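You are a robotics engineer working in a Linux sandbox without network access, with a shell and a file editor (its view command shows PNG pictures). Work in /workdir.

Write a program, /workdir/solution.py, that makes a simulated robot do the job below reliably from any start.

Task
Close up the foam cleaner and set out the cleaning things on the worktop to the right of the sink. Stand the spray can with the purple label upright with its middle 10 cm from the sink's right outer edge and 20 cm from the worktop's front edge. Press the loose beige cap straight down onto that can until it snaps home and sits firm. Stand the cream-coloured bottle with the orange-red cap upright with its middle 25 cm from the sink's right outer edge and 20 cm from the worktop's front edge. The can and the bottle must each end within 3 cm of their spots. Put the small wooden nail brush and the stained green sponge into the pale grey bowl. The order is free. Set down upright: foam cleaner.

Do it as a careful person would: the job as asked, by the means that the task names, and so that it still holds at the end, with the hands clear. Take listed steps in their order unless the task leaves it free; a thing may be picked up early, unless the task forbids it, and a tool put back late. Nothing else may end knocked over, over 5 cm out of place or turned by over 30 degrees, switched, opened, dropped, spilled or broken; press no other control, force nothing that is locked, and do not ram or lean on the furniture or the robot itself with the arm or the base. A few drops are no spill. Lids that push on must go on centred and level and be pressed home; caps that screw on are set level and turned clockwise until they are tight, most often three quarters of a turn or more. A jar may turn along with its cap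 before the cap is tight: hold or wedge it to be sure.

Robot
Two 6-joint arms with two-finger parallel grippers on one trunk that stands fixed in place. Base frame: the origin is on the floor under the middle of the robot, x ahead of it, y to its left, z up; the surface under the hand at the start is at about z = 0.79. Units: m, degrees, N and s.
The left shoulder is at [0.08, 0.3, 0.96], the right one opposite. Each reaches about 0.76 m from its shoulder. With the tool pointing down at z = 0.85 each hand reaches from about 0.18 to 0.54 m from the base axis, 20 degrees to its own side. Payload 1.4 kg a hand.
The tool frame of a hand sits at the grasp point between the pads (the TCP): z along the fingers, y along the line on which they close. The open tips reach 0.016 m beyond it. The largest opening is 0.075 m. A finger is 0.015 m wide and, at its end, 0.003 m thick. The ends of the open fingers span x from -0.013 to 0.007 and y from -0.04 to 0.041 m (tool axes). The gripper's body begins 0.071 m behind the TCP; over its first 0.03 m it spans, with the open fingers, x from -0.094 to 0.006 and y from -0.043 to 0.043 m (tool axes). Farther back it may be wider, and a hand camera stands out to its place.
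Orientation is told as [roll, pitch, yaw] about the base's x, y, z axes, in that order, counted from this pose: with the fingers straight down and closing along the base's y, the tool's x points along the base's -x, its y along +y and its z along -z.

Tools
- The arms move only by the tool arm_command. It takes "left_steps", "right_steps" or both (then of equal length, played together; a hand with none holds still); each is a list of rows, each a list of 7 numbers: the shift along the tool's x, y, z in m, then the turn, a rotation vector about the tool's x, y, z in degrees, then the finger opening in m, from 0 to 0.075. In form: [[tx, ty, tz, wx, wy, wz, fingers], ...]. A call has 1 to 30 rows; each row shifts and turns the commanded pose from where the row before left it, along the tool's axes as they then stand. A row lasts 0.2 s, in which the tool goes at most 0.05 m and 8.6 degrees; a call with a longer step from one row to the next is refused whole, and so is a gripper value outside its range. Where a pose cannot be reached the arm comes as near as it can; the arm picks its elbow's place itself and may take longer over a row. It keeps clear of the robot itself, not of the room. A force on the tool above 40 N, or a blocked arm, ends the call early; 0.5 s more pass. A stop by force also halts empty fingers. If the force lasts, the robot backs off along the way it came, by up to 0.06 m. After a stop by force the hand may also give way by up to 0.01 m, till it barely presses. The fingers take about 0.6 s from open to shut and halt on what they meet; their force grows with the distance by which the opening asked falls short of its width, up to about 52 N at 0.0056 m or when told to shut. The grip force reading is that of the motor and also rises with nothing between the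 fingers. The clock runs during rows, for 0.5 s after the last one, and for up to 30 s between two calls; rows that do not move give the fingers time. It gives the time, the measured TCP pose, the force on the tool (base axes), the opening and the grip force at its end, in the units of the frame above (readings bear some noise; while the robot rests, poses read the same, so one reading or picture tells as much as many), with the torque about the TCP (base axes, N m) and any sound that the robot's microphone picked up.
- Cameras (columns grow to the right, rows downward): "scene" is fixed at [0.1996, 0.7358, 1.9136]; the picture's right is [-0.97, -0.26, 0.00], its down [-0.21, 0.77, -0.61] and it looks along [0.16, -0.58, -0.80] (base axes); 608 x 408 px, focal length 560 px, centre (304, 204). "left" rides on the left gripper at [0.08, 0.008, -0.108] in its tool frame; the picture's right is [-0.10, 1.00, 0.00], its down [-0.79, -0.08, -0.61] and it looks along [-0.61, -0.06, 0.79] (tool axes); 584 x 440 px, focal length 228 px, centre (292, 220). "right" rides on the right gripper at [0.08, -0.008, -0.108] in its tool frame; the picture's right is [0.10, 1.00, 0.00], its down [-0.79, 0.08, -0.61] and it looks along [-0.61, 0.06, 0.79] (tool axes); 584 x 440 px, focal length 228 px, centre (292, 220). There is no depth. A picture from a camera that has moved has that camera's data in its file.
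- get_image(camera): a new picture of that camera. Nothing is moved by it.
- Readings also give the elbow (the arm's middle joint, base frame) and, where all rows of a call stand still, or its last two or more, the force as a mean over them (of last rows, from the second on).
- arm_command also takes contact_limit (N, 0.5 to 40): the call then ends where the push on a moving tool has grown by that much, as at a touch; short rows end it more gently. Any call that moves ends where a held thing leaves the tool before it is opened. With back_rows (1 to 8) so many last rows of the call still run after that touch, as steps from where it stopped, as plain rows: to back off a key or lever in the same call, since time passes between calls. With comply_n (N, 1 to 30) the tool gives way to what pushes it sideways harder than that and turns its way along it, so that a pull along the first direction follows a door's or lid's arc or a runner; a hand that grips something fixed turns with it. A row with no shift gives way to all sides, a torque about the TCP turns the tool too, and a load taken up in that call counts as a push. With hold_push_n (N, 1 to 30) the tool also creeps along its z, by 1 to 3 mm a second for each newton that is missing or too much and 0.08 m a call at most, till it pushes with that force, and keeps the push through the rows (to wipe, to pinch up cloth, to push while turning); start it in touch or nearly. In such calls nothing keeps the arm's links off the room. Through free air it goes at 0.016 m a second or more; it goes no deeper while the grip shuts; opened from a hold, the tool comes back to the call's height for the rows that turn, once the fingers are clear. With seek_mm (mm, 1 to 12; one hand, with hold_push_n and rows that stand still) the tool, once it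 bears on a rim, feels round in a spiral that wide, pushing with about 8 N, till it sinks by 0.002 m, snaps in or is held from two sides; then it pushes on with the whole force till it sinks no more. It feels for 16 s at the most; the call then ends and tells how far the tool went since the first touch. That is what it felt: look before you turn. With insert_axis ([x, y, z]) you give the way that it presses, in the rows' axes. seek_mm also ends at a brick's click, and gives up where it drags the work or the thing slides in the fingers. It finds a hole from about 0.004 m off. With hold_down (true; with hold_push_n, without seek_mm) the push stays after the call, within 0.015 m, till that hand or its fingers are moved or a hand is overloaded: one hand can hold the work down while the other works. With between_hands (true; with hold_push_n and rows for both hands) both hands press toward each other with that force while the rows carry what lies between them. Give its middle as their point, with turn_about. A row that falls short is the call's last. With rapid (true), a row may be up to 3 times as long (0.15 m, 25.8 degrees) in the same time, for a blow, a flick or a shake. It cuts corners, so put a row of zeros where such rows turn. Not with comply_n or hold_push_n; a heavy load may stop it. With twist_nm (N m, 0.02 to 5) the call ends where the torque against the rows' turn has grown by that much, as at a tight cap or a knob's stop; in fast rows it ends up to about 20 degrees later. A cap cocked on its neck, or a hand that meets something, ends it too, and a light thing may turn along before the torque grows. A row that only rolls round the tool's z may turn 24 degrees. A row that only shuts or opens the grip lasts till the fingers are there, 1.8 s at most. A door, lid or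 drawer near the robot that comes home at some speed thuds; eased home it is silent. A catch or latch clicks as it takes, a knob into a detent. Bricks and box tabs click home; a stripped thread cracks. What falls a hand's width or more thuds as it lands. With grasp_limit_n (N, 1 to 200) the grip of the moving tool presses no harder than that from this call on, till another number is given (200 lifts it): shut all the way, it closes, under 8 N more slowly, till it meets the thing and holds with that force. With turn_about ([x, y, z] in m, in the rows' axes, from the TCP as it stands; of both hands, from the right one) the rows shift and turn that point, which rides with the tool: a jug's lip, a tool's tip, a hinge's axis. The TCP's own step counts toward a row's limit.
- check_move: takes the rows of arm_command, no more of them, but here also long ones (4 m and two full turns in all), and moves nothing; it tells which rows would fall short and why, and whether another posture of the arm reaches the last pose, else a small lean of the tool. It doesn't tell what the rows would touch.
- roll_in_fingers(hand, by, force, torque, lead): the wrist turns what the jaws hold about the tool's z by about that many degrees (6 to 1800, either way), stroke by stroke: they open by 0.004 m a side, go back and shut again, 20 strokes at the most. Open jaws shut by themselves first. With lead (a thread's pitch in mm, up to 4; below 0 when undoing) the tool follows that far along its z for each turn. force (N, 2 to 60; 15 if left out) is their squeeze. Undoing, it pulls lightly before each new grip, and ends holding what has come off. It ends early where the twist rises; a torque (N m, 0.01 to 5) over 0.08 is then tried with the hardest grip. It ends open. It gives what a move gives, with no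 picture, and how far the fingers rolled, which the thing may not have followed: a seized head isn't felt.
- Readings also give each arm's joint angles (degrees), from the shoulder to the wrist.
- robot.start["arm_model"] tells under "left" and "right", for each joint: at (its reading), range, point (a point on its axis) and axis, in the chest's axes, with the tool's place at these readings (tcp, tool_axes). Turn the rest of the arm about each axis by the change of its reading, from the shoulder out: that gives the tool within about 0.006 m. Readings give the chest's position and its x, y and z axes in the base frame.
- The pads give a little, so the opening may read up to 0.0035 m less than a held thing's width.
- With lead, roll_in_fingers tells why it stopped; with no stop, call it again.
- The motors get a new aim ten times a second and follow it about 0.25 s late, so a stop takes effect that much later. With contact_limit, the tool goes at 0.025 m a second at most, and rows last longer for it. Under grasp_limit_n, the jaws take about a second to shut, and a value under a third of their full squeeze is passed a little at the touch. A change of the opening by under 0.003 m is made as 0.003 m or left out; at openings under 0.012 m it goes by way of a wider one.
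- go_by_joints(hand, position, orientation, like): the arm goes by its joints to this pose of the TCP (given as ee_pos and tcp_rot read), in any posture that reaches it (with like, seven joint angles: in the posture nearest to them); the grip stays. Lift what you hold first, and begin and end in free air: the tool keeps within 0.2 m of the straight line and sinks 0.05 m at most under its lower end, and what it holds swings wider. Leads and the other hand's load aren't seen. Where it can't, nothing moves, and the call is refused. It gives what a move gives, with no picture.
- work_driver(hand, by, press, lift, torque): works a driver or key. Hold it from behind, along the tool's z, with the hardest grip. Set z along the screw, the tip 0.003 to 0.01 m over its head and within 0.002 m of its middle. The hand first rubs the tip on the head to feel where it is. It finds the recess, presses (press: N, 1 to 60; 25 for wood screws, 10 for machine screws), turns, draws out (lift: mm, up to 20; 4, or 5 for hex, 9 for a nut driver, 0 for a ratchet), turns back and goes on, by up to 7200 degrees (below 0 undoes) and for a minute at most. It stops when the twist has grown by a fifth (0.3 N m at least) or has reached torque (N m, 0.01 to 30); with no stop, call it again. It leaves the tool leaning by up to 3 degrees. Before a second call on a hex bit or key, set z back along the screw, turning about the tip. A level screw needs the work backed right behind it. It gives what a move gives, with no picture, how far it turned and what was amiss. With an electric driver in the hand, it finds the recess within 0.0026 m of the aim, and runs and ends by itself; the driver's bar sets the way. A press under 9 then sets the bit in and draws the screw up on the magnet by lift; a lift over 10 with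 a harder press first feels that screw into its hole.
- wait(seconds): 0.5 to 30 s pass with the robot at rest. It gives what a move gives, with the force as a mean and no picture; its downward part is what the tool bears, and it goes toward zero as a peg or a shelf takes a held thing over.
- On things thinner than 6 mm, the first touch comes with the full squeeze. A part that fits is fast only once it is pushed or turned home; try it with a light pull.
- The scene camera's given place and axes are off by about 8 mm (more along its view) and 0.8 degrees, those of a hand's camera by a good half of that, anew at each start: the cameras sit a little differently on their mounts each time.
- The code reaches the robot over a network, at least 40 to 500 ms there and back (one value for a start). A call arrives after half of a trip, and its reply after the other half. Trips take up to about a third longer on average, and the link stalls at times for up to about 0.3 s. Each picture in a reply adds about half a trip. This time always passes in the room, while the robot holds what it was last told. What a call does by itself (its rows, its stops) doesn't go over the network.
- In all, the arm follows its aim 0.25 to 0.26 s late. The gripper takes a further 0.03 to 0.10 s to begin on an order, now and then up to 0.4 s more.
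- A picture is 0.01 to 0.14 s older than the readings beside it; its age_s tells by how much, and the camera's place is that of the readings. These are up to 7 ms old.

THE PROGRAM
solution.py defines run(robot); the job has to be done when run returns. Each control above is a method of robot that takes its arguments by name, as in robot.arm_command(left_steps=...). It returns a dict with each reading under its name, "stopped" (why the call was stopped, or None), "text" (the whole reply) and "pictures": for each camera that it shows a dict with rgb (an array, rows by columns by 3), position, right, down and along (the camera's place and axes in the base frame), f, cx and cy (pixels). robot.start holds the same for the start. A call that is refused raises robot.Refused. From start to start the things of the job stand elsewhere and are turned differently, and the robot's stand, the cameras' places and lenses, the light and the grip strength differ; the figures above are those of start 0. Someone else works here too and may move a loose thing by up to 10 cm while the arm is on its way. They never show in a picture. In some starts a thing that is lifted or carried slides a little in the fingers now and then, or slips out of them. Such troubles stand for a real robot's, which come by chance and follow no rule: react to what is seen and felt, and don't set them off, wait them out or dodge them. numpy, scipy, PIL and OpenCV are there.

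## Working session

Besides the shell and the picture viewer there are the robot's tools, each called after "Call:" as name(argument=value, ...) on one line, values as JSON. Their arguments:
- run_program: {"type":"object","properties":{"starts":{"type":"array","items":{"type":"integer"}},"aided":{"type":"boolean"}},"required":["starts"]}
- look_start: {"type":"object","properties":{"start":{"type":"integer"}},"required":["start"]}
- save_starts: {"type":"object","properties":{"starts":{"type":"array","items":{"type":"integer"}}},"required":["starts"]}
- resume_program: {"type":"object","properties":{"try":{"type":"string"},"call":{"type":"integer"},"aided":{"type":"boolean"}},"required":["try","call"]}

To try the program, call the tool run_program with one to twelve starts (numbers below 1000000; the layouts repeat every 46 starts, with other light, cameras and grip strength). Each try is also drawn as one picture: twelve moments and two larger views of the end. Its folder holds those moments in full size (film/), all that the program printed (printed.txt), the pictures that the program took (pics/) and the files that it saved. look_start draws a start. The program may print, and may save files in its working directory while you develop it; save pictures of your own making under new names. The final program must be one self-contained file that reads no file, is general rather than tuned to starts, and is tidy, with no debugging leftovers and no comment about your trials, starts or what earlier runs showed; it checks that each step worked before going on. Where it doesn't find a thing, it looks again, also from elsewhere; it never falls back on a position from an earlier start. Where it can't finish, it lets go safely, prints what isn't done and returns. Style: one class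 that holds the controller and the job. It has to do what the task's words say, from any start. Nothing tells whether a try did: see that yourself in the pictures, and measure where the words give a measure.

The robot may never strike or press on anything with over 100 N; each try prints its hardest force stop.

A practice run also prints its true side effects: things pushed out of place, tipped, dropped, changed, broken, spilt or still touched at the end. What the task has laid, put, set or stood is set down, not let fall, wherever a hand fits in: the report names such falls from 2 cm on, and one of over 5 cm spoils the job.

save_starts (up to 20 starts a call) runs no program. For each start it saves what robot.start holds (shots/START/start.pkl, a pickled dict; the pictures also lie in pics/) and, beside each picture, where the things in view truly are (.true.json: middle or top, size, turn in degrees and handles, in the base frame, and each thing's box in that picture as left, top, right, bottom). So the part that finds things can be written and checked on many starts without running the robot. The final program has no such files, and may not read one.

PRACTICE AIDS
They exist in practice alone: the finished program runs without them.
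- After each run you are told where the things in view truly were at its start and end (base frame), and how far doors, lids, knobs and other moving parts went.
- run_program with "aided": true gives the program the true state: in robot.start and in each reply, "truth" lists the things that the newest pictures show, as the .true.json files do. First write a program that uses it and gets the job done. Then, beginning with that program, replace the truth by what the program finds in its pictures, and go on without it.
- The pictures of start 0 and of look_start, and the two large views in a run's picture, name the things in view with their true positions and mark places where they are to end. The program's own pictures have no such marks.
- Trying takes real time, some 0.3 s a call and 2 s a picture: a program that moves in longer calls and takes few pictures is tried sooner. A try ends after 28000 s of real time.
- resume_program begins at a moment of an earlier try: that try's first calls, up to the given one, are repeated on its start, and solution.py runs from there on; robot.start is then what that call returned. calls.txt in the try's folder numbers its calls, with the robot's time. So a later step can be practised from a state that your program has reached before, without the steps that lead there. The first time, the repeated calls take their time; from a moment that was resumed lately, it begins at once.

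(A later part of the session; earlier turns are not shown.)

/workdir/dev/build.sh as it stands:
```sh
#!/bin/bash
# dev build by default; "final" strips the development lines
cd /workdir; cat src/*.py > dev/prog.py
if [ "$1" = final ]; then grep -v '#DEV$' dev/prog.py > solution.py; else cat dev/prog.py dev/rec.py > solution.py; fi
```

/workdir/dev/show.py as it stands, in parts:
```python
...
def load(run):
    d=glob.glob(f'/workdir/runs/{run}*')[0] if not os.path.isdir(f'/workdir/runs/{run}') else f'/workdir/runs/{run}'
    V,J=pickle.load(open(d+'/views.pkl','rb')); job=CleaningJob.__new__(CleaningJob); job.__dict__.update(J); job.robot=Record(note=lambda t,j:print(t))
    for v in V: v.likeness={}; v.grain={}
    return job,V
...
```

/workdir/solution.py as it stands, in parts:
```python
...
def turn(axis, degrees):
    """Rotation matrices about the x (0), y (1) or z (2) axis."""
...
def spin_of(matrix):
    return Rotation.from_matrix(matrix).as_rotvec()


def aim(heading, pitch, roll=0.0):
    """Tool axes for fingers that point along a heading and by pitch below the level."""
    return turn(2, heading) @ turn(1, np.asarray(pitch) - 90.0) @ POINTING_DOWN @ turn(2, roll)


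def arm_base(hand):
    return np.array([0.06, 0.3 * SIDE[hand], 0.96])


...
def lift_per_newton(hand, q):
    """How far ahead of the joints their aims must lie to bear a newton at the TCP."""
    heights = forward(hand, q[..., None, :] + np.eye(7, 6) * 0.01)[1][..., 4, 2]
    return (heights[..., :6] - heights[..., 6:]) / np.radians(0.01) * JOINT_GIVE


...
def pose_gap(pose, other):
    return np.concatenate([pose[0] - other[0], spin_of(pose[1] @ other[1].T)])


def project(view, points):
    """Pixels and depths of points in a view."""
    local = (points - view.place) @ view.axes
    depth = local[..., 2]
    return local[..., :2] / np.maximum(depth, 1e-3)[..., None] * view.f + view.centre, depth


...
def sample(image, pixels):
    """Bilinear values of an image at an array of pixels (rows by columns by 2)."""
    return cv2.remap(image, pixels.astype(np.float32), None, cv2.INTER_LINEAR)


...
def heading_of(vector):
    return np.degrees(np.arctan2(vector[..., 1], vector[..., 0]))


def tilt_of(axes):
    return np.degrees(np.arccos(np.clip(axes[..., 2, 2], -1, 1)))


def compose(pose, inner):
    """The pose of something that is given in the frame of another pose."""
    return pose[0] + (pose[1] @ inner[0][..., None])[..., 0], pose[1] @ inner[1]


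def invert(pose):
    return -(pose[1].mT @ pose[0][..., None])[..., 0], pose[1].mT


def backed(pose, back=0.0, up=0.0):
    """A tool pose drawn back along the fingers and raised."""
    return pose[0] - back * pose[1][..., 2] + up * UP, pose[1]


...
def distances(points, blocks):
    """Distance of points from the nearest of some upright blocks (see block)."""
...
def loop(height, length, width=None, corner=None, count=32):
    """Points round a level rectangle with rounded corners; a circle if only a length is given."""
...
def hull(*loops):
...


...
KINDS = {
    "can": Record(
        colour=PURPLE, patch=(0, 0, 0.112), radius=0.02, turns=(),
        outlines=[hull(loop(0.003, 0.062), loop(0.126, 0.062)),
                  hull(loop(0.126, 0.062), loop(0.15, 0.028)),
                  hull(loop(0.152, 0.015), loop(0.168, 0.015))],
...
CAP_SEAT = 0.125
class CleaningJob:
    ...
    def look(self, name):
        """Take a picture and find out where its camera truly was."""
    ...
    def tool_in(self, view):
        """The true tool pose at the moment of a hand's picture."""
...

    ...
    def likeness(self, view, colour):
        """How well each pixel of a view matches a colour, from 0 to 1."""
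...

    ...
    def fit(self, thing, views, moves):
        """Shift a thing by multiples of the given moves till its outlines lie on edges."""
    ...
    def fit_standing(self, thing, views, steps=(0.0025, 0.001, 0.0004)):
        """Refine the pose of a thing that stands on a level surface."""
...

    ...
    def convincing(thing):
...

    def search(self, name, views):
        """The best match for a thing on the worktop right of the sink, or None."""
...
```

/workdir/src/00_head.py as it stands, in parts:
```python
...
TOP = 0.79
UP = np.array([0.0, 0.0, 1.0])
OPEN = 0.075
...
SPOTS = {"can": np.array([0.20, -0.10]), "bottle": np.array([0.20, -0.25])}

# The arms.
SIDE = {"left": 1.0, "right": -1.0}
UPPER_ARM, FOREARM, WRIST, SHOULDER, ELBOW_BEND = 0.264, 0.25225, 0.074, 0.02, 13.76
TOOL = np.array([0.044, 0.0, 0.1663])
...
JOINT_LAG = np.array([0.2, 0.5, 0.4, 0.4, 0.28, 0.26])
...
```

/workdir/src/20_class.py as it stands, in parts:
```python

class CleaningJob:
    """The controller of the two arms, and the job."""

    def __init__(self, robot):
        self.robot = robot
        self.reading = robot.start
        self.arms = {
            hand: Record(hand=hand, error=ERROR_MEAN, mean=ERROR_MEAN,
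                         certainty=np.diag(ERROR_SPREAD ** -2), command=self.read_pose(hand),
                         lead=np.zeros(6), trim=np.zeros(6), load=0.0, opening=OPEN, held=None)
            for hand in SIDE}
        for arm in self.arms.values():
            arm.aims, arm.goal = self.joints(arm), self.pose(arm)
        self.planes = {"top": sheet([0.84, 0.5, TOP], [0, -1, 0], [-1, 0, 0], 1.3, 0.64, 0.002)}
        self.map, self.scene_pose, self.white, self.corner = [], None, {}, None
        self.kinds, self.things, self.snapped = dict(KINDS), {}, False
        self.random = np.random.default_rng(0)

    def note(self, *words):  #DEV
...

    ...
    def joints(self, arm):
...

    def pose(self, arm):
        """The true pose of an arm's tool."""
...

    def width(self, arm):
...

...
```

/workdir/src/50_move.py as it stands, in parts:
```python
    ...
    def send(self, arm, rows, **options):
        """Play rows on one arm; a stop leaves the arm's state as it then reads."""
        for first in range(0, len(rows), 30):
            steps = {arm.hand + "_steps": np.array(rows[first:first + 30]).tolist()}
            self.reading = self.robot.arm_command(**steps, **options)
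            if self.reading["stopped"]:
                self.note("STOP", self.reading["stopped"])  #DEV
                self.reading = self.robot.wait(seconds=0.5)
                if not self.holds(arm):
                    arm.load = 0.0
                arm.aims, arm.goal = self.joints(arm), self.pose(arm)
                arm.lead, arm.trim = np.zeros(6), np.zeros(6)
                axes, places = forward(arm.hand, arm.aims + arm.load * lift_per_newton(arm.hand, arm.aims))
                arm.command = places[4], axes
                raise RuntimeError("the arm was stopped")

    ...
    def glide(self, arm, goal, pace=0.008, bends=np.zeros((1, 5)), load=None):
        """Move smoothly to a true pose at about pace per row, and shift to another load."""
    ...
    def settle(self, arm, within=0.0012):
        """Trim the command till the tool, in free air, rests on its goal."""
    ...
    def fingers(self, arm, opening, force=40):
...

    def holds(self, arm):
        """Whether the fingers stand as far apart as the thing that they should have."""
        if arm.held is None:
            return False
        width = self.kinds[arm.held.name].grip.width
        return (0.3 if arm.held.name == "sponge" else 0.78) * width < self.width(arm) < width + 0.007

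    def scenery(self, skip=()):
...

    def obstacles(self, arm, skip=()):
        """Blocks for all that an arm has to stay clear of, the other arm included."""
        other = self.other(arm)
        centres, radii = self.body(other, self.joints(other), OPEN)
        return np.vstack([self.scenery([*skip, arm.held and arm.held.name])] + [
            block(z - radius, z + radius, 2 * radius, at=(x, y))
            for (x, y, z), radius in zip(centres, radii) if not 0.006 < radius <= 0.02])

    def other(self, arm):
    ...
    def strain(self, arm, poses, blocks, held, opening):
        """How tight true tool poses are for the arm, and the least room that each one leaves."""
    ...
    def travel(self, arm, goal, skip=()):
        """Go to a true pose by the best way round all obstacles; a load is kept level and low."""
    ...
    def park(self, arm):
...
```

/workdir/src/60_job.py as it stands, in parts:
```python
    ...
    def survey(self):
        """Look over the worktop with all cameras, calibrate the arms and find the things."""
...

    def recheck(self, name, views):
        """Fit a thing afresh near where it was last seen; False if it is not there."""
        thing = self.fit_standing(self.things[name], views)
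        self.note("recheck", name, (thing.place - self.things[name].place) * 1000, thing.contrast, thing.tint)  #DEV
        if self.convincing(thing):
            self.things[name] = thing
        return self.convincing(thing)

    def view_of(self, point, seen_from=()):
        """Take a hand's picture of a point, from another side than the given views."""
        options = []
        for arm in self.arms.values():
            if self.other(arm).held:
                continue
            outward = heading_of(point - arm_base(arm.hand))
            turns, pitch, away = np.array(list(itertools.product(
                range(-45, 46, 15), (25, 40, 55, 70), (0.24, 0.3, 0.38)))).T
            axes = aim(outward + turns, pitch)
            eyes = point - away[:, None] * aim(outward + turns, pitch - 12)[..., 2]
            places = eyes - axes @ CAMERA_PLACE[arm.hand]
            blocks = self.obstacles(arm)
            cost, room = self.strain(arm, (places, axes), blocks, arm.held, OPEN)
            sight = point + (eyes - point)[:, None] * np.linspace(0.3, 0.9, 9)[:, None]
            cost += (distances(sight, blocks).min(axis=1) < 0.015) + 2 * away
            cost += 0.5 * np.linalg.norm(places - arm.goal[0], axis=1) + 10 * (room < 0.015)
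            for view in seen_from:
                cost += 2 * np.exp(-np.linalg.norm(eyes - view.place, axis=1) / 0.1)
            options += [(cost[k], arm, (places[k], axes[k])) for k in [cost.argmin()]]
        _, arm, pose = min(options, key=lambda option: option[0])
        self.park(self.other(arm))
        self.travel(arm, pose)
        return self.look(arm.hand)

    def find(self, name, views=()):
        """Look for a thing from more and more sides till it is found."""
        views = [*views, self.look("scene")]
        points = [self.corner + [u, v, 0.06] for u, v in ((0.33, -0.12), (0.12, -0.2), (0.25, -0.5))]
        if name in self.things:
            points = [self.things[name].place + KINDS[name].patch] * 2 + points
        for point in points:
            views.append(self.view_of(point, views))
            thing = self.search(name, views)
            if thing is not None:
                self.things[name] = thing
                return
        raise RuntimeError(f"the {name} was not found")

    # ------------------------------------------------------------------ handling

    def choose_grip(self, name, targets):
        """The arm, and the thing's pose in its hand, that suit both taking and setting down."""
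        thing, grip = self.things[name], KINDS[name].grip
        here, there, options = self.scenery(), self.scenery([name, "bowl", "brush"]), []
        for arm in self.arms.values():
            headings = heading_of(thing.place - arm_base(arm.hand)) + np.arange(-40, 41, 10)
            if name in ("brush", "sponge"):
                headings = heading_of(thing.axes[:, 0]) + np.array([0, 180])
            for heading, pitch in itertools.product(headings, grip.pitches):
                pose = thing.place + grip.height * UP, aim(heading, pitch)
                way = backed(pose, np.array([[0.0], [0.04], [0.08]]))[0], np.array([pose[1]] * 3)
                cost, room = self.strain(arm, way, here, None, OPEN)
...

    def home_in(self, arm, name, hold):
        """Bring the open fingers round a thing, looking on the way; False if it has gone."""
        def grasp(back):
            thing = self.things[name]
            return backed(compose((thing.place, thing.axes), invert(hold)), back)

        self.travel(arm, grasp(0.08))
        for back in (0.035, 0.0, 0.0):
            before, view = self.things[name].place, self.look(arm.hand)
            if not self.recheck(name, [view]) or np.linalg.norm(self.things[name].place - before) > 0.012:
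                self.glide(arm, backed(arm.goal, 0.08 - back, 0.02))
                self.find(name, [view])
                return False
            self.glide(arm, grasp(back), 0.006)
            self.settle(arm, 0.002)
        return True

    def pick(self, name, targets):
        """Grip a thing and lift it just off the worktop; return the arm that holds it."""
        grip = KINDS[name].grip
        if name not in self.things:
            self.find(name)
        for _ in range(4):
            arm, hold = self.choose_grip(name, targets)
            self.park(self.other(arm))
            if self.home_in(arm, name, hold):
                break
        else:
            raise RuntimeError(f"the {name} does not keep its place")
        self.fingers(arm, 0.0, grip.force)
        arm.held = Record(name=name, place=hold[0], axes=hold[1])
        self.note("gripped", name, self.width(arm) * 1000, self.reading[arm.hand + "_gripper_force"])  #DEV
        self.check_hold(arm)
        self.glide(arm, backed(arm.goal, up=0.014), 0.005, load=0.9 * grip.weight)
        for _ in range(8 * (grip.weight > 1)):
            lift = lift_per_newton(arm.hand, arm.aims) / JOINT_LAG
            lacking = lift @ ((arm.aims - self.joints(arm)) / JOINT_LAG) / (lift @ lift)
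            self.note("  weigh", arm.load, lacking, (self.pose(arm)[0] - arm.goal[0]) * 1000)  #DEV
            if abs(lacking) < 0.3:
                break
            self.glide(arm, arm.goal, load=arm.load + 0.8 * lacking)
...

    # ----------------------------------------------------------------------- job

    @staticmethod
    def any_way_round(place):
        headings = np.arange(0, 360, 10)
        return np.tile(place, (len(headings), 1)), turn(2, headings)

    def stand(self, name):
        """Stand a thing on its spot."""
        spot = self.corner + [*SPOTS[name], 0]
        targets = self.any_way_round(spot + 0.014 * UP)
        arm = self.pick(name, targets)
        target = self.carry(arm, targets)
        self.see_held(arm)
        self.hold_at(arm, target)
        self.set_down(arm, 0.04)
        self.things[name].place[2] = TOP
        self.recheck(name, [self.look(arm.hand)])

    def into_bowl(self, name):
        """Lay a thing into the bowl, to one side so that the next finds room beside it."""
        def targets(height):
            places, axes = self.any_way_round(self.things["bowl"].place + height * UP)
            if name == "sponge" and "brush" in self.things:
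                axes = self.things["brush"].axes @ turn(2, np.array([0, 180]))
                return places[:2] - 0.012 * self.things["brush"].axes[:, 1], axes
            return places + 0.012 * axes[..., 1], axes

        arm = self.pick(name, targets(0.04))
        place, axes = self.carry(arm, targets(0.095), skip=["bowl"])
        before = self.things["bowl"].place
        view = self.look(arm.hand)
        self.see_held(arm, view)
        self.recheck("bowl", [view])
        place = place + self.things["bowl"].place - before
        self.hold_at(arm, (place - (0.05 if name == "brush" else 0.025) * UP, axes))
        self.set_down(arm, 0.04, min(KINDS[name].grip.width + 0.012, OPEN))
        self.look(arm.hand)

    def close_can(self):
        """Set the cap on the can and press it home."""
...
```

```bash
cd /workdir; python3 - <<'E'
s=open('src/60_job.py').read()
head=s[:s.index("    def recheck(")]
view_of=s[s.index("    def view_of("):s.index("    def find(")]
open('src/55_find.py','w').write(head+'''    def recheck(self, name, views):
        """Fit a thing afresh near where it was last seen; False if it is not there."""
        thing = self.fit_standing(self.things[name], views)
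        self.note("recheck", name, (thing.place - self.things[name].place) * 1000, thing.contrast, float(thing.tint))  #DEV
        there = thing.contrast + 0.2 * min(thing.tint, 0.7) > 0.29
        if there:
            self.things[name] = thing
        return there

    def glance(self):
        """See in the scene camera whether anything has been moved."""
        view = self.look("scene")
        for name, known in list(self.things.items()):
            if not self.convincing(self.fit_standing(known, [view], (0.001,))):
                thing = self.search(name, [view])
                if thing is not None and 0.012 < np.linalg.norm(thing.place - known.place) < 0.15:
                    self.note("MOVED", name, (thing.place - known.place) * 1000)  #DEV
                    self.things[name] = thing

'''+view_of+'''    def find(self, name, views=()):
        """Look for a thing from more and more sides till it is found."""
        views = [*views, self.look("scene")]
        points = [self.corner + [u, v, 0.06] for u, v in ((0.33, -0.12), (0.12, -0.2), (0.25, -0.5))]
        if name in self.things:
            points = [self.things[name].place + self.kinds[name].patch] * 2 + points
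        for point in points:
            thing = self.search(name, views)
            if thing is not None:
                self.things[name] = thing
                point = thing.place + self.kinds[name].patch
            views.append(self.view_of(point, views))
            thing = self.search(name, views)
            if thing is not None:
                self.things[name] = thing
                return
        raise Trouble(f"the {name} was not found")

    def seen_in_bowl(self, name, view):
        """Whether a view shows a thing's colour inside the bowl."""
        inside = hull(*(loop(z, across) for z in (0.04, 0.06, 0.08) for across in (0.03, 0.06, 0.09)))
        pixels = project(view, (self.things["bowl"].place + inside)[None])[0]
        seen = sample(view.clear, pixels)
        share = (sample(self.likeness(view, KINDS[name].colour), pixels) * seen).sum() / (seen.sum() + 20)
        self.note("in bowl", name, float(share), int(seen.sum()))  #DEV
        return share > 0.05
''')
choose=s[s.index("    # ------------------------------------------------------------------ handling"):s.index("    def home_in(")].replace("KINDS[","self.kinds[").replace("RuntimeError","Trouble")
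open('src/60_hand.py','w').write("\n"+choose+'''    def home_in(self, arm, name, hold):
        """Bring the open fingers round a thing, looking on the way; False if it has gone."""
        def grasp(back):
            thing = self.things[name]
            return backed(compose((thing.place, thing.axes), invert(hold)), back)

        self.travel(arm, grasp(0.08))
        for gone, back in ((0.0, 0.035), (0.045, 0.0), (0.08, 0.0)):
            before, view = self.things[name].place, self.look(arm.hand)
            if not self.recheck(name, [view]) or np.linalg.norm(self.things[name].place - before) > 0.012:
                self.glide(arm, backed(arm.goal, gone, 0.01))
                self.find(name, [view])
                return False
            self.glide(arm, grasp(back), 0.006)
            self.settle(arm, 0.003 if back else 0.002)
        return True

    def pick(self, name, targets):
        """Grip a thing and lift it just off the worktop; return the arm that holds it."""
        grip = self.kinds[name].grip
        for _ in range(4):
            arm, hold = self.choose_grip(name, targets)
            self.park(self.other(arm))
            if self.home_in(arm, name, hold):
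                break
        else:
            raise Trouble(f"the {name} does not keep its place")
        self.fingers(arm, 0.0, grip.force)
        del self.things[name]
        arm.held = Record(name=name, place=hold[0], axes=hold[1])
        self.note("gripped", name, self.width(arm) * 1000, self.reading[arm.hand + "_gripper_force"])  #DEV
        self.check_hold(arm)
        self.glide(arm, backed(arm.goal, up=0.014), 0.005, load=grip.weight)
        for _ in range(6 * (grip.weight > 1)):
            lift = lift_per_newton(arm.hand, arm.aims) / JOINT_LAG
            lacking = lift @ ((arm.aims - self.joints(arm)) / JOINT_LAG) / (lift @ lift)
            self.note("  weigh", arm.load, lacking, (self.pose(arm)[0] - arm.goal[0]) * 1000)  #DEV
            if abs(lacking) < 0.3:
                break
            self.glide(arm, arm.goal, load=arm.load + 0.8 * lacking)
        self.settle(arm, 0.004)
        self.see_held(arm)
        return arm

    def check_hold(self, arm):
        if not self.holds(arm):
            raise Trouble(f"the {arm.held.name} is not in the fingers")

    def see_held(self, arm):
        """See how a thing lies in the fingers; return the view with that thing masked out."""
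        self.check_hold(arm)
        view, held = self.look(arm.hand), arm.held
        tool = self.tool_in(view)
        place, axes = compose(tool, (held.place, held.axes))
        pivot = 8 * tool[1][:, 1]
        moves = np.array([np.r_[tool[1][:, 0], 0, 0, 0], np.r_[tool[1][:, 2], 0, 0, 0],
                          np.r_[np.cross(pivot, place - tool[0]), pivot]])
        slid = Record(name=held.name, place=place, axes=axes)
        thing = self.fit(slid, [view], moves * 0.0003)
        for step in (0.002, 0.001, 0.0003):
            slid = self.fit(slid, [view], moves * step)
        self.note("held", thing.name, self.width(arm) * 1000, pose_gap((thing.place, thing.axes), (place, axes)) * ([1000] * 3 + [57.3] * 3), thing.support, thing.contrast, "slid", pose_gap((slid.place, slid.axes), (place, axes)) * ([1000] * 3 + [57.3] * 3), slid.support)  #DEV
        if slid.support > 1.3 * thing.support + 3:
            thing = slid
            self.note("SLID")  #DEV
        if thing.contrast > 0.2 and held.name != "sponge":
            held.place, held.axes = compose(invert(tool), (thing.place, thing.axes))
        pixels = project(view, thing.place + hull(*self.kinds[held.name].outlines) @ thing.axes.T)[0]
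        shape = cv2.convexHull(np.clip(pixels, -5000, 5000).astype(np.int32))
        cv2.polylines(cv2.fillConvexPoly(view.clear, shape, 0), [shape], True, 0, 9)
        return view

    def carry(self, arm, targets, skip=()):
        """Carry the held thing to the easiest of some poses, and return that pose."""
        held = arm.held
        poses = compose(targets, invert((held.place, held.axes)))
        cost = self.strain(arm, poses, self.obstacles(arm, skip), held, OPEN)[0]
        turning = np.linalg.norm(spin_of(poses[1] @ arm.goal[1].T), axis=1)
        best = (cost + 0.05 * turning).argmin()
        self.travel(arm, (poses[0][best], poses[1][best]))
        return targets[0][best], targets[1][best]

    def hold_at(self, arm, place, axes, within=0.003):
        """Bring the held thing to a pose close by."""
        self.glide(arm, compose((place, axes), invert((arm.held.place, arm.held.axes))), 0.006)
        self.settle(arm, within)

    def set_down(self, arm, depth, opening=OPEN):
        """Lower the held thing by up to depth, hand over its weight and let go."""
        start = arm.goal
        for down in np.arange(0.005, depth + 0.001, 0.005):
            self.glide(arm, backed(start, up=-down))
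            above = self.pose(arm)[0][2] - arm.goal[0][2]
            self.note("  lower", down * 1000, above * 1000, self.reading[arm.hand + "_wrist_force"])  #DEV
            if above > 0.008:
                self.glide(arm, backed(arm.goal, up=above - 0.003))
                break
        self.glide(arm, arm.goal, load=0.0)
        self.let_go(arm, opening)

    def let_go(self, arm, opening=OPEN):
        """Open the fingers and draw back; the thing is taken to stand below where it was."""
        held = arm.held
        place, axes = compose(self.pose(arm), (held.place, held.axes))
        self.note("release", held.name, place * 1000, tilt_of(axes))  #DEV
        self.things[held.name] = Record(name=held.name, place=np.r_[place[:2], TOP],
                                        axes=turn(2, heading_of(axes[:, 0])))
        arm.held = None
        self.fingers(arm, opening)
        self.glide(arm, backed(arm.goal, 0.08, 0.005), 0.007)
        if opening < OPEN:
            self.fingers(arm, OPEN)

    @staticmethod
    def any_way_round(place):
        headings = np.arange(0, 360, 10)
        return np.tile(place, (len(headings), 1)), turn(2, headings)

    def stand_at(self, arm, spot):
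        """Carry the held thing to a spot on the worktop and stand it there."""
        name = arm.held.name
        axes = self.carry(arm, self.any_way_round(spot + 0.014 * UP))[1]
        self.see_held(arm)
        self.hold_at(arm, spot + 0.003 * UP, axes)
        self.set_down(arm, 0.005)
        view = self.look(arm.hand)
        if not self.recheck(name, [view]):
            self.find(name, [view])

    def free_spot(self, near, blocks, across):
        """The spot on the worktop next to a place that has room for something so wide."""
        spots = self.corner + np.array(list(itertools.product(
            np.arange(0.07, 0.4, 0.01), np.arange(-0.55, -0.05, 0.01), [0])))
        room = distances(spots + 0.02 * UP, blocks) - across / 2
        return spots[(np.linalg.norm(spots - near, axis=1) + 10 * np.maximum(0.04 - room, 0)).argmin()]

    def recover(self):
        """After trouble, put down what is still held and draw the open hands back."""
        for arm in self.arms.values():
            if self.holds(arm):
                self.stand_at(arm, self.free_spot(arm.goal[0], self.scenery(), 0.08))
            elif arm.held is not None:
                name = arm.held.name
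                self.let_go(arm)
                self.find(name)
            elif arm.opening < OPEN:
                self.glide(arm, arm.goal, load=0.0)
                self.glide(arm, backed(arm.goal, up=0.04))
                self.fingers(arm, OPEN)
''')
open('src/70_job.py','w').write('''
    # ----------------------------------------------------------------------- job

    def know(self, *names):
        """Bring up to date where everything stands, and find these things if need be."""
        self.glance()
        for name in names:
            if name not in self.things:
                self.find(name)

    def off_spot(self, name):
        return np.linalg.norm((self.things[name].place - self.corner)[:2] - SPOTS[name])

    def stand(self, name):
        """Stand a thing on its spot."""
        self.know(name)
        spot = self.corner + [*SPOTS[name], 0]
        if self.off_spot(name) > ON_SPOT:
            self.stand_at(self.pick(name, self.any_way_round(spot + 0.014 * UP)), spot)
        self.note("stood", name, self.off_spot(name) * 1000)  #DEV
        if self.off_spot(name) > ON_SPOT:
            raise Trouble(f"the {name} has missed its spot")

    def into_bowl(self, name):
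        """Lay a thing into the bowl, to one side so that the next finds room beside it."""
        def targets(height):
            places, axes = self.any_way_round(self.things["bowl"].place + height * UP)
            if self.bowl_side is None:
                return places + 0.014 * axes[..., 1], axes
            return places[:2] - 0.012 * self.bowl_side[:, 1], self.bowl_side @ turn(2, np.array([0, 180]))

        self.know(name, "bowl")
        arm = self.pick(name, targets(0.04))
        for _ in range(3):
            before = self.things["bowl"].place
            place, axes = self.carry(arm, targets(0.095), skip=["bowl"])
            view = self.see_held(arm)
            if self.recheck("bowl", [view]):
                break
            self.find("bowl", [view])
        else:
            raise Trouble("the bowl does not keep its place")
        place = place + self.things["bowl"].place - before
        self.hold_at(arm, place - (0.06 if self.bowl_side is None else 0.025) * UP, axes)
        self.set_down(arm, 0.04, min(KINDS[name].grip.width + 0.012, OPEN))
        del self.things[name]
        if not self.seen_in_bowl(name, self.look(arm.hand)):
            raise Trouble(f"the {name} is not seen in the bowl")
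        self.bowl_side = axes

    def set_cap(self):
        """Set the cap on the can, centred and level; return the arm that did it."""
        def above(height):
            return self.things["can"].place + (CAP_SEAT + height) * UP

        arm = self.pick("cap", self.any_way_round(above(0.02)))
        for _ in range(3):
            axes = self.carry(arm, self.any_way_round(above(0.06)))[1]
            view = self.see_held(arm)
            if self.recheck("can", [view]):
                break
            self.find("can", [view])
        else:
            raise Trouble("the can does not keep its place")
        self.hold_at(arm, above(0.045), axes)
        self.hold_at(arm, above(0.02), axes, 0.002)
        if not self.recheck("can", [self.see_held(arm)]):
            self.glide(arm, backed(arm.goal, up=0.04))
            raise Trouble("the can is not under the cap")
        self.hold_at(arm, above(0.008), axes, 0.0015)
        self.set_down(arm, 0.01)
        self.things["cap"].place = above(0.003)
        if not self.recheck("cap", [self.look(arm.hand)]):
            raise Trouble("the cap is not seen on the can")
        return arm

    def press_cap(self, arm):
        """Press on the middle of the cap with shut fingers, harder and harder till it snaps."""
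        top = self.things["can"].place + (CAP_SEAT + 0.048) * UP
        axes = aim(heading_of(top - arm_base(arm.hand)), np.arange(76, 50, -4))
        places = top - axes @ [0.002, 0, 0.016]
        cost = self.strain(arm, (places + 0.015 * UP, axes), self.obstacles(arm), None, 0.0)[0]
        best = (cost + 0.03 * np.arange(len(cost))).argmin()
        touch = places[best], axes[best]
        self.fingers(arm, 0.0, 10)
        self.travel(arm, backed(touch, up=0.015))
        self.settle(arm, 0.002)
        self.glide(arm, touch, 0.004)
        for force in range(3, 40, 4):
            firm = self.snapped
            self.glide(arm, touch, load=-force)
            self.note("press", force, (self.pose(arm)[0] - touch[0]) * 1000, self.reading[arm.hand + "_wrist_force"], self.snapped)  #DEV
            if firm:
                break
        self.glide(arm, touch, load=0.0)
        self.glide(arm, backed(touch, up=0.03))
        self.glide(arm, backed(arm.goal, 0.04))
        self.fingers(arm, OPEN)

    def close_can(self):
        """Put the cap on the can and press it home."""
        self.know("can", "cap")
        arm = self.set_cap()
        self.press_cap(arm)
        if not self.snapped:
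            raise Trouble("the cap has not snapped home")
        del self.things["cap"]
        self.kinds["can"] = KINDS["capped can"]
        self.recheck("can", [self.look(arm.hand)])

    def work(self):
        steps = {
            "putting the brush into the bowl": lambda: self.into_bowl("brush"),
            "putting the sponge into the bowl": lambda: self.into_bowl("sponge"),
            "standing the can on its spot": lambda: self.stand("can"),
            "closing the can": self.close_can,
            "standing the bottle on its spot": lambda: self.stand("bottle"),
        }
        self.survey()
        for what, step in steps.items():
            for _ in range(2):
                try:
                    step()
                    break
                except Trouble as trouble:
                    print(f"Trouble in {what}: {trouble}.")
                    self.note("TROUBLE", trouble)  #DEV
                    self.recover()
        for arm in self.arms.values():
            self.park(arm)
        self.look("scene")
''')
import os; os.remove('src/60_job.py')
p='src/50_move.py'; s=open(p).read()
s=s.replace("RuntimeError","Trouble")
s=s.replace('''            if self.reading["stopped"]:''','''            self.snapped |= "heard: snap" in self.reading["text"]
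            if self.reading["stopped"]:''')
s=s.replace("self.scenery([*skip, arm.held and arm.held.name])","self.scenery(skip)")
open(p,'w').write(s)
p='src/20_class.py'; s=open(p).read()
s=s.replace("\n\nclass CleaningJob:",'\n\nclass Trouble(Exception):\n    """A step has not worked."""\n\n\nclass CleaningJob:')
s=s.replace("self.kinds, self.things, self.snapped = dict(KINDS), {}, False","self.kinds, self.things = dict(KINDS), {}\n        self.snapped, self.bowl_side = False, None")
open(p,'w').write(s)
p='src/00_head.py'; s=open(p).read()
s=s.replace("\n\n# The arms.","\nON_SPOT = 0.016\n\n# The arms.")
open(p,'w').write(s)
E
bash dev/build.sh; python3 -c "import ast;ast.parse(open('solution.py').read())"; grep -n "RuntimeError" src/*
```

```text
(no output)
```

Call:
run_program(starts=[1,0,6,14,39,11])

```text
start 1: the program ran to its end; ended at 301 s after 165 calls; force stops 0; side effects: none; picture: runs/010_start1/film.png
truly, at the start (base frame, m): foam cleaner can middle [0.649, -0.033, 0.865], turned 77.0 degrees; sink-side worktop top [0.44, -0.16, 0.79], turned -90.0 degrees; cream cleaner bottle middle [0.737, -0.061, 0.911], turned -98.0 degrees; nail brush middle [0.345, -0.425, 0.807], turned -126.0 degrees; cleaning bowl middle [0.521, -0.557, 0.824], turned -171.0 degrees; old scouring sponge middle [0.35, -0.25, 0.808]; used sediment cartridge middle [0.456, 0.25, 0.729], turned -89.0 degrees; used granular carbon cartridge middle [0.488, 0.195, 0.726], turned -90.0 degrees; foam can cap middle [0.35, -0.08, 0.813], turned -90.0 degrees; dish cloth middle [0.598, 0.361, 0.745], its own corners [[0.54, 0.398, 0.755], [0.653, 0.395, 0.754], [0.654, 0.35, 0.657], [0.542, 0.342, 0.657]], 25% lying open; used sediment cartridge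 middle [0.464, 0.107, 0.727], turned -90.0 degrees; used carbon block cartridge middle [0.527, 0.135, 0.725], turned -80.0 degrees; chopstick middle [0.65, -0.175, 0.905], turned -90.0 degrees; chopstick middle [0.664, -0.176, 0.905], turned -90.0 degrees; chopstick middle [0.678, -0.177, 0.904], turned -90.0 degrees; chopstick holder middle [0.674, -0.149, 0.865], turned -94.0 degrees
truly, at the end (base frame, m): foam cleaner can middle [0.469, -0.088, 0.865], turned 43.0 degrees; sink-side worktop top [0.44, -0.16, 0.79], turned -90.0 degrees; cream cleaner bottle middle [0.472, -0.235, 0.911], turned -94.0 degrees; nail brush middle [0.518, -0.551, 0.825], turned -171.0 degrees; cleaning bowl middle [0.52, -0.553, 0.824], turned -178.0 degrees; old scouring sponge middle [0.518, -0.564, 0.859]; cream cleaner bottle cap middle [0.472, -0.235, 1.026], turned -94.0 degrees
truly, parts that move: foam can button slides from 0 (shut) to 3 (open) mm: -0 at the start, -0 to -0 on the way, -0 at the end; mixer lever turns from 0 (shut) to 28 (open) degrees: 0 at the start, 0 to 0 on the way, 0 at the end; mixer spout turns from 0 (shut) to 80 (open) degrees: 0 at the start, 0 to 0 on the way, 0 at the end; top drawer slides from 0 (shut) to 400 (open) mm: 0 at the start, 0 to 0 on the way, 0 at the end; drinking tap lever turns from 0 (shut) to 90 (open) degrees: 90 at the start, 90 to 90 on the way, 90 at the end

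start 0: the program ran to its end; ended at 289 s after 125 calls; force stops 0; side effects: none; picture: runs/010_start0/film.png
truly, at the start (base frame, m): foam cleaner can middle [0.565, -0.026, 0.865], turned -12.0 degrees; sink-side worktop top [0.44, -0.11, 0.79], turned -90.0 degrees; cream cleaner bottle middle [0.737, -0.011, 0.911], turned -98.0 degrees; nail brush middle [0.341, -0.374, 0.807], turned -62.0 degrees; cleaning bowl middle [0.608, -0.337, 0.824], turned -2.0 degrees; old scouring sponge middle [0.35, -0.2, 0.808]; used sediment cartridge middle [0.456, 0.3, 0.729], turned -89.0 degrees; used granular carbon cartridge middle [0.488, 0.245, 0.726], turned -90.0 degrees; used sediment cartridge middle [0.464, 0.157, 0.727], turned -90.0 degrees; used carbon block cartridge middle [0.527, 0.185, 0.725], turned -80.0 degrees; dish cloth middle [0.598, 0.411, 0.745], its own corners [[0.54, 0.448, 0.755], [0.653, 0.445, 0.754], [0.654, 0.4, 0.657], [0.542, 0.392, 0.657]], 25% lying open; foam can cap middle [0.35, -0.03, 0.813], turned -90.0 degrees; chopstick middle [0.65, -0.125, 0.905], turned -90.0 degrees; chopstick middle [0.664, -0.126, 0.905], turned -90.0 degrees; mixer lever middle [0.716, 0.362, 0.876], turned to 0.0 degrees (shut 0.0, open 28.0); chopstick middle [0.678, -0.127, 0.904], turned -90.0 degrees
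truly, at the end (base frame, m): foam cleaner can middle [0.47, -0.041, 0.865], turned -4.0 degrees; sink-side worktop top [0.44, -0.11, 0.79], turned -90.0 degrees; cream cleaner bottle middle [0.737, -0.011, 0.911], turned -98.0 degrees; nail brush middle [0.603, -0.342, 0.826], turned -28.0 degrees; cleaning bowl middle [0.608, -0.337, 0.824], turned -2.0 degrees; old scouring sponge middle [0.615, -0.325, 0.857]; pre-filter housing middle [0.77, -0.41, 0.928], turned -90.0 degrees; pre-filter head middle [0.77, -0.41, 1.087], turned -90.0 degrees; adjustable spanner middle [0.68, -0.63, 0.798], turned -78.0 degrees; top drawer middle [0.489, -0.572, 0.627], slid to 0.0 (shut 0.0, open 0.4); chopstick middle [0.65, -0.125, 0.905], turned -90.0 degrees; chopstick middle [0.664, -0.126, 0.905], turned -90.0 degrees; chopstick middle [0.678, -0.127, 0.904], turned -90.0 degrees; chopstick middle [0.691, -0.127, 0.904], turned -90.0 degrees; foam can cap middle [0.47, -0.041, 0.944], turned -82.0 degrees; chopstick holder middle [0.674, -0.099, 0.865], turned -94.0 degrees
truly, parts that move: mixer lever turns from 0 (shut) to 28 (open) degrees: 0 at the start, 0 to 0 on the way, 0 at the end; foam can button slides from 0 (shut) to 3 (open) mm: -0 at the start, -0 to -0 on the way, -0 at the end; top drawer slides from 0 (shut) to 400 (open) mm: 0 at the start, 0 to 0 on the way, 0 at the end; drinking tap lever turns from 0 (shut) to 90 (open) degrees: 90 at the start, 90 to 90 on the way, 90 at the end
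Trouble in closing the can: the cap is not in the fingers.
aceback (most recent call last):
  File "solution.py", line 1437, in run
    try: _run(r)
         ~~~~^^^
  File "solution.py", line 1410, in run
    CleaningJob(robot).work()
    ~~~~~~~~~~~~~~~~~~~~~~~^^
  File "solution.py", line 1403, in work
    self.recover()
    ~~~~~~~~~~~~^^
  File "solution.py", line 1271, in recover
    self.find(name)
    ~~~~~~~~~^^^^^^
  File "solution.py", line 1091, in find
    raise Trouble(f"the {name} was not found")
<run_path>.Trouble: the cap was not found

start 6: the program ran to its end; ended at 311 s after 179 calls; force stops 0; side effects: none; picture: runs/010_start6/film.png
truly, at the start (base frame, m): foam cleaner can middle [0.631, -0.019, 0.867], turned 2.0 degrees; sink-side worktop top [0.44, -0.16, 0.79], turned -90.0 degrees; cream cleaner bottle middle [0.737, -0.061, 0.911], turned -98.0 degrees; nail brush middle [0.319, -0.373, 0.807], turned -86.0 degrees; cleaning bowl middle [0.57, -0.441, 0.824], turned -113.0 degrees; old scouring sponge middle [0.35, -0.25, 0.808]; used sediment cartridge middle [0.456, 0.25, 0.729], turned -89.0 degrees; used granular carbon cartridge middle [0.488, 0.195, 0.726], turned -90.0 degrees; foam can cap middle [0.35, -0.08, 0.813], turned -90.0 degrees; dish cloth middle [0.598, 0.361, 0.745], its own corners [[0.54, 0.398, 0.755], [0.653, 0.395, 0.754], [0.654, 0.35, 0.657], [0.542, 0.342, 0.657]], 25% lying open; used sediment cartridge middle [0.464, 0.107, 0.727], turned -90.0 degrees; used carbon block cartridge middle [0.527, 0.135, 0.725], turned -80.0 degrees; chopstick middle [0.65, -0.175, 0.905], turned -90.0 degrees; chopstick middle [0.664, -0.176, 0.905], turned -90.0 degrees; chopstick middle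 [0.678, -0.177, 0.904], turned -90.0 degrees; chopstick holder middle [0.674, -0.149, 0.865], turned -94.0 degrees
truly, at the end (base frame, m): foam cleaner can middle [0.466, -0.091, 0.865], turned 23.0 degrees; cream cleaner bottle middle [0.471, -0.24, 0.911], turned -103.0 degrees; nail brush middle [0.565, -0.442, 0.825], turned -44.0 degrees; cleaning bowl middle [0.57, -0.441, 0.824], turned -113.0 degrees; old scouring sponge middle [0.58, -0.432, 0.857]; cream cleaner bottle cap middle [0.471, -0.24, 1.026], turned -103.0 degrees
truly, parts that move: foam can button slides from 0 (shut) to 3 (open) mm: -0 at the start, -0 to -0 on the way, -0 at the end; mixer lever turns from 0 (shut) to 28 (open) degrees: 0 at the start, 0 to 0 on the way, 0 at the end; mixer spout turns from 0 (shut) to 80 (open) degrees: 0 at the start, 0 to 0 on the way, 0 at the end; tank cupboard door turns from 0 (shut) to 110 (open) degrees: 0 at the start, 0 to 0 on the way, 0 at the end; drinking tap lever turns from 0 (shut) to 90 (open) degrees: 90 at the start, 90 to 90 on the way, 90 at the end
Trouble in closing the can: the cap is not in the fingers.

start 14: the program ran to its end; ended at 318 s after 216 calls; force stops 0; side effects: none; picture: runs/010_start14/film.png
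truly, at the start (base frame, m): foam cleaner can middle [0.531, 0.17, 0.865], turned -82.0 degrees; sink-side worktop top [0.39, 0.09, 0.79], turned -90.0 degrees; cream cleaner bottle middle [0.687, 0.189, 0.911], turned -98.0 degrees; nail brush middle [0.281, -0.151, 0.807], turned -102.0 degrees; cleaning bowl middle [0.493, -0.32, 0.824], turned 0.0 degrees; old scouring sponge middle [0.3, 0.0, 0.808]; used sediment cartridge middle [0.414, 0.357, 0.727], turned -90.0 degrees; foam can cap middle [0.3, 0.17, 0.813], turned -90.0 degrees; foam can button middle [0.531, 0.17, 0.951], slid to -0.0 (shut 0.0, open 0.003); used carbon block cartridge middle [0.477, 0.385, 0.725], turned -80.0 degrees; used granular carbon cartridge middle [0.438, 0.445, 0.726], turned -90.0 degrees; used sediment cartridge middle [0.406, 0.5, 0.729], turned -89.0 degrees; adjustable spanner middle [0.63, -0.43, 0.798], turned -78.0 degrees; chopstick holder middle [0.624, 0.101, 0.865], turned -94.0 degrees; chopstick middle [0.6, 0.075, 0.905], turned -90.0 degrees; drinking tap lever middle [0.701, 0.293, 0.829], turned to 90.0 degrees (shut 0.0, open 90.0)
truly, at the end (base frame, m): foam cleaner can middle [0.424, 0.157, 0.865], turned -81.0 degrees; cream cleaner bottle middle [0.687, 0.189, 0.911], turned -98.0 degrees; nail brush middle [0.488, -0.319, 0.825], turned -109.0 degrees; cleaning bowl middle [0.493, -0.32, 0.824], turned 0.0 degrees; old scouring sponge middle [0.503, -0.324, 0.858]; bottle brush middle [0.35, -0.8, 0.822], turned -90.0 degrees
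truly, parts that move: foam can button slides from 0 (shut) to 3 (open) mm: -0 at the start, -0 to -0 on the way, -0 at the end; drinking tap lever turns from 0 (shut) to 90 (open) degrees: 90 at the start, 90 to 90 on the way, 90 at the end; top drawer slides from 0 (shut) to 400 (open) mm: 0 at the start, 0 to 0 on the way, 0 at the end; mixer spout turns from 0 (shut) to 80 (open) degrees: 0 at the start, 0 to 0 on the way, 0 at the end; mixer lever turns from 0 (shut) to 28 (open) degrees: 0 at the start, 0 to 0 on the way, 0 at the end; mixer heat knob turns from 0 (shut) to 96 (open) degrees: -0 at the start, -0 to -0 on the way, -0 at the end
Trouble in closing the can: the cap is not in the fingers.
Trouble in closing the can: the cap is not in the fingers.
Trouble in standing the bottle on its spot: the bottle does not keep its place.
Trouble in standing the bottle on its spot: the bottle does not keep its place.

start 39: the program ran to its end; ended at 325 s after 172 calls; force stops 0; side effects: none; picture: runs/010_start39/film.png
truly, at the start (base frame, m): foam cleaner can middle [0.564, -0.088, 0.865], turned -104.0 degrees; sink-side worktop top [0.44, -0.21, 0.79], turned -90.0 degrees; cream cleaner bottle middle [0.737, -0.111, 0.911], turned -98.0 degrees; nail brush middle [0.313, -0.436, 0.807], turned 18.0 degrees; cleaning bowl middle [0.583, -0.461, 0.824], turned -6.0 degrees; old scouring sponge middle [0.35, -0.3, 0.808]; foam can cap middle [0.35, -0.13, 0.813], turned -90.0 degrees; used sediment cartridge middle [0.456, 0.2, 0.729], turned -89.0 degrees; used granular carbon cartridge middle [0.488, 0.145, 0.726], turned -90.0 degrees; dish cloth middle [0.598, 0.311, 0.745], its own corners [[0.54, 0.348, 0.755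], [0.653, 0.345, 0.754], [0.654, 0.3, 0.657], [0.542, 0.292, 0.657]], 25% lying open; chopstick middle [0.65, -0.225, 0.905], turned -90.0 degrees; chopstick middle [0.664, -0.226, 0.905], turned -90.0 degrees; foam can button middle [0.564, -0.088, 0.951], slid to -0.0 (shut 0.0, open 0.003); chopstick middle [0.678, -0.227, 0.904], turned -90.0 degrees; chopstick holder middle [0.674, -0.199, 0.865], turned -94.0 degrees; used sediment cartridge middle [0.464, 0.057, 0.727], turned -90.0 degrees
truly, at the end (base frame, m): foam cleaner can middle [0.471, -0.141, 0.865], turned -103.0 degrees; sink-side worktop top [0.44, -0.21, 0.79], turned -90.0 degrees; cream cleaner bottle middle [0.469, -0.292, 0.911], turned -95.0 degrees; nail brush middle [0.583, -0.47, 0.826], turned -10.0 degrees; cleaning bowl middle [0.583, -0.461, 0.824], turned -6.0 degrees; old scouring sponge middle [0.586, -0.444, 0.855]; cream cleaner bottle cap middle [0.469, -0.292, 1.026], turned -95.0 degrees
truly, parts that move: foam can button slides from 0 (shut) to 3 (open) mm: -0 at the start, -0 to -0 on the way, -0 at the end; mixer spout turns from 0 (shut) to 80 (open) degrees: 0 at the start, 0 to 0 on the way, 0 at the end; mixer lever turns from 0 (shut) to 28 (open) degrees: 0 at the start, 0 to 0 on the way, 0 at the end; drinking tap lever turns from 0 (shut) to 90 (open) degrees: 90 at the start, 90 to 90 on the way, 90 at the end; top drawer slides from 0 (shut) to 400 (open) mm: 0 at the start, 0 to 0 on the way, 0 at the end

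start 11: the program ran to its end; ended at 254 s after 145 calls; force stops 0; side effects: none; picture: runs/010_start11/film.png
truly, at the start (base frame, m): foam cleaner can middle [0.568, -0.061, 0.865], turned -56.0 degrees; sink-side worktop top [0.44, -0.11, 0.79], turned -90.0 degrees; cream cleaner bottle middle [0.737, -0.011, 0.911], turned -98.0 degrees; nail brush middle [0.396, -0.499, 0.807], turned 174.0 degrees; cleaning bowl middle [0.438, -0.384, 0.824], turned 87.0 degrees; old scouring sponge middle [0.35, -0.2, 0.808]; used sediment cartridge middle [0.456, 0.3, 0.729], turned -89.0 degrees; used granular carbon cartridge middle [0.488, 0.245, 0.726], turned -90.0 degrees; used sediment cartridge middle [0.464, 0.157, 0.727], turned -90.0 degrees; used carbon block cartridge middle [0.527, 0.185, 0.725], turned -80.0 degrees; dish cloth middle [0.598, 0.411, 0.745], its own corners [[0.54, 0.448, 0.755], [0.653, 0.445, 0.754], [0.654, 0.4, 0.657], [0.542, 0.392, 0.657]], 25% lying open; foam can cap middle [0.35, -0.03, 0.813], turned -90.0 degrees; foam can button middle [0.568, -0.061, 0.951], slid to -0.0 (shut 0.0, open 0.003); chopstick middle [0.65, -0.125, 0.905], turned -90.0 degrees; chopstick middle [0.664, -0.126, 0.905], turned -90.0 degrees; mixer lever middle [0.716, 0.362, 0.876], turned to 0.0 degrees (shut 0.0, open 28.0)
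truly, at the end (base frame, m): foam cleaner can middle [0.469, -0.038, 0.865], turned -49.0 degrees; sink-side worktop top [0.44, -0.11, 0.79], turned -90.0 degrees; cream cleaner bottle middle [0.471, -0.193, 0.911], turned -106.0 degrees; nail brush middle [0.396, -0.499, 0.807], turned 174.0 degrees; cleaning bowl middle [0.439, -0.389, 0.824], turned 88.0 degrees; old scouring sponge middle [0.438, -0.398, 0.836]; cream cleaner bottle cap middle [0.471, -0.193, 1.026], turned -106.0 degrees; used sediment cartridge middle [0.456, 0.3, 0.729], turned -89.0 degrees
truly, parts that move: foam can button slides from 0 (shut) to 3 (open) mm: -0 at the start, -0 to -0 on the way, -0 at the end; mixer lever turns from 0 (shut) to 28 (open) degrees: 0 at the start, 0 to 0 on the way, 0 at the end; top drawer slides from 0 (shut) to 400 (open) mm: 0 at the start, 0 to 0 on the way, 0 at the end; drinking tap lever turns from 0 (shut) to 90 (open) degrees: 90 at the start, 90 to 90 on the way, 90 at the end
Trouble in putting the brush into the bowl: the brush is out of reach.
Trouble in putting the brush into the bowl: the brush is out of reach.
```

```bash
cd /workdir/runs; for s in 1 0 6 14 39 11; do echo "== $s"; grep "gripped cap\|held cap\|TROUBLE\|MOVED\|SLID\|STOP\|in bowl\|stood\|True" 010_start$s/notes.txt | cut -c1-75 | tr '\n' ';' ; echo; done; grep -v "settle\|locate" 010_start14/notes.txt | grep -A14 "grip bottle" | head -20 | cut -c1-120
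```

```text
== 1
47|17 in bowl brush 0.25 277;74|24 in bowl sponge 0.57 288;98|31 stood can 0.93;108|35 gripped cap 52.70 2.10;110|36 held cap 49.50 [-3.2 -1.   0.9 -0.3  0.9  0. ] 23.31 0.22 slid [-3.9;112|37 held cap 49.50 [ 0.4  0.2 -0.6 -0.2  0.5 -0. ] 26.14 0.24 slid [ 8.1;118|38 held cap 58.90 [-2.  -0.8  1.1  0.1 -0.3  0. ] 40.09 0.34 slid [-2.4;130|39 press 3 [1.4 0.7 2.2] [-0.5, 0.9, 3.5] True;163|47 stood bottle 3.36;
== 0
37|16 SLID;49|17 in bowl brush 0.21 286;75|24 in bowl sponge 0.45 288;96|31 stood can 0.47;107|35 gripped cap 54.40 2.20;109|36 held cap 50.80 [-2.2 -0.9 -0.3 -0.4  0.9 -0. ] 23.37 0.22 slid [-2.9;110|36 TROUBLE the cap is not in the fingers;
== 6
50|17 in bowl brush 0.22 276;77|24 in bowl sponge 0.47 288;98|31 stood can 3.01;107|35 gripped cap 50.30 5.30;108|35 TROUBLE the cap is not in the fingers;122|41 gripped cap 52.30 2.60;124|42 held cap 48.80 [-2.4 -0.7 -0.  -0.3  0.9 -0. ] 19.09 0.17 slid [-2.8;126|43 held cap 48.80 [-0.7 -0.2 -1.5 -0.3  0.9 -0. ] 24.09 0.22 slid [-3.6;129|44 held cap 60.10 [-2.7 -0.7  1.1 -0.2  0.8 -0. ] 41.66 0.34 slid [-3.3;144|45 press 11 [ 0.5 -1.2  0.8] [2.2, 1.8, 10.2] True;145|45 press 15 [ 0.9 -0.7  1.4] [-6.3, -1.2, 11.4] True;177|53 stood bottle 3.20;
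== 14
50|17 in bowl brush 0.30 282;82|24 in bowl sponge 0.62 288;105|31 stood can 1.21;130|35 gripped cap 0.20 0.00;130|35 TROUBLE the cap is not in the fingers;159|41 gripped cap 0.00 10.10;159|41 TROUBLE the cap is not in the fingers;189|56 TROUBLE the bottle does not keep its place;214|69 TROUBLE the bottle does not keep its place;
== 39
22|11 MOVED holder [20.6 61.9  0. ];46|17 in bowl brush 0.23 285;75|24 in bowl sponge 0.38 288;96|31 stood can 3.11;110|35 gripped cap 53.80 2.50;112|36 held cap 50.00 [-1.9 -0.7  1.6 -0.3  0.9 -0. ] 21.43 0.20 slid [-4. ;114|37 held cap 50.00 [-1.8 -0.8  1.6 -0.4  0.9  0. ] 26.19 0.24 slid [-3. ;117|38 held cap 58.90 [-2.  -0.8  1.3 -0.1  0.3 -0. ] 39.40 0.34 slid [-1.9;131|39 press 3 [2.8 0.3 0.4] [4.6, 2.3, 5.5] True;170|47 stood bottle 7.53;
== 11
22|11 TROUBLE the brush is out of reach;23|12 TROUBLE the brush is out of reach;57|19 in bowl sponge 0.49 283;58|20 MOVED bowl [-142.6    0.6    0. ];79|26 stood can 2.28;90|30 gripped cap 54.70 9.60;92|31 held cap 49.60 [-1.8 -0.8  0.9 -0.4  0.9 -0. ] 24.45 0.22 slid [-3.1 ;94|32 held cap 49.60 [-1.  -0.6 -0.  -0.5  0.8 -0. ] 27.31 0.24 slid [-2.  ;98|33 held cap 59.80 [-0.4 -0.3  0.6  0.2 -0.4  0. ] 35.54 0.29 slid [-0.4 ;115|34 press 11 [1.2 0.6 1.7] [0.3, 0.9, 12.3] True;116|34 press 15 [0.4 0.8 1.9] [-4.7, -2.8, 14.5] True;143|42 stood bottle 2.43;
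165|44 grip bottle left 0.15 37
165|44 travel left [ 614.2  193.1 1052. ] room [74.9 52.5 54.7]
167|45 recheck bottle [0. 0. 0.] 0.00 0.00
169|46 search bottle [689. 178. 790.] -96.32 0.42 0.41897333
169|46 travel left [ 587.3  162.8 1103. ] room [59.6 59.6 71. ]
171|47 search bottle [689. 178. 790.] -96.32 0.42 0.41897333
171|47 grip bottle left 0.15 37
171|47 travel left [ 616.2  192.1 1052. ] room [70.6 54.7 54.7]
173|48 recheck bottle [0. 0. 0.] 0.00 0.00
175|49 search bottle [689. 178. 790.] -97.60 0.42 0.40110624
175|49 travel left [ 587.3  162.8 1103. ] room [58.2 58.2 70.7]
177|50 search bottle [689. 178. 790.] -97.60 0.42 0.40110624
177|50 grip bottle left 0.16 37
177|50 travel left [ 616.2  192.1 1052. ] room [70.5 54.7 54.7]
179|51 recheck bottle [0. 0. 0.] 0.00 0.00
181|52 search bottle [689. 178. 790.] -96.79 0.42 0.42024845
181|52 travel left [ 587.3  162.8 1103. ] room [58.2 58.2 70.5]
183|53 search bottle [689. 178. 790.] -96.79 0.42 0.42024845
183|53 grip bottle left 0.15 37
183|53 travel left [ 616.2  192.1 1052. ] room [70.4 54.7 54.7]
```

```bash
cd /workdir/runs; python3 - <<'E'
import pickle,re
for s in (0,6,14,39):
    L=pickle.load(open(f'010_start{s}/log.pkl','rb')); N=open(f'010_start{s}/notes.txt').read()
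    for m in re.finditer(r'(\d+)\|\d+ gripped cap',N):
        i=int(m[1]); h='left' if 'left_steps' in L[i][1] else 'right'
        print(s,h,[(round(r[h+'_grip_width']*1000,1),r[h+'_gripper_force']) for n,k,r in L[i:i+9] if h+'_grip_width' in r], round(L[i][2]['clock']-[r['clock'] for n,k,r in L[:i] if 'clock' in r][-1],1))
E
```

```text
0 right [(54.4, 2.2), (50.8, 3.5), (46.8, 6.1), (74.8, 0.1), (74.8, 0.1), (74.8, 0.1)] 2.3
6 right [(50.3, 5.3), (46.4, 3.8), (74.9, 0.0), (74.9, 0.1), (74.9, 0.0), (74.9, 0.0)] 2.4
6 right [(52.3, 2.6), (48.8, 3.7), (48.8, 3.6), (48.8, 3.6), (60.1, 8.5), (60.5, 8.3)] 2.2
14 left [(0.2, 0.0), (75.1, 0.0), (75.1, 0.0), (75.1, 0.0), (75.1, 0.0)] 5.6
14 left [(0.0, 10.1), (75.1, 0.1), (75.1, 0.0), (75.1, 0.1), (75.1, 0.0)] 5.6
39 right [(53.8, 2.5), (50.0, 2.6), (50.0, 2.6), (50.0, 2.7), (58.9, 7.9), (59.4, 7.3)] 2.1
```

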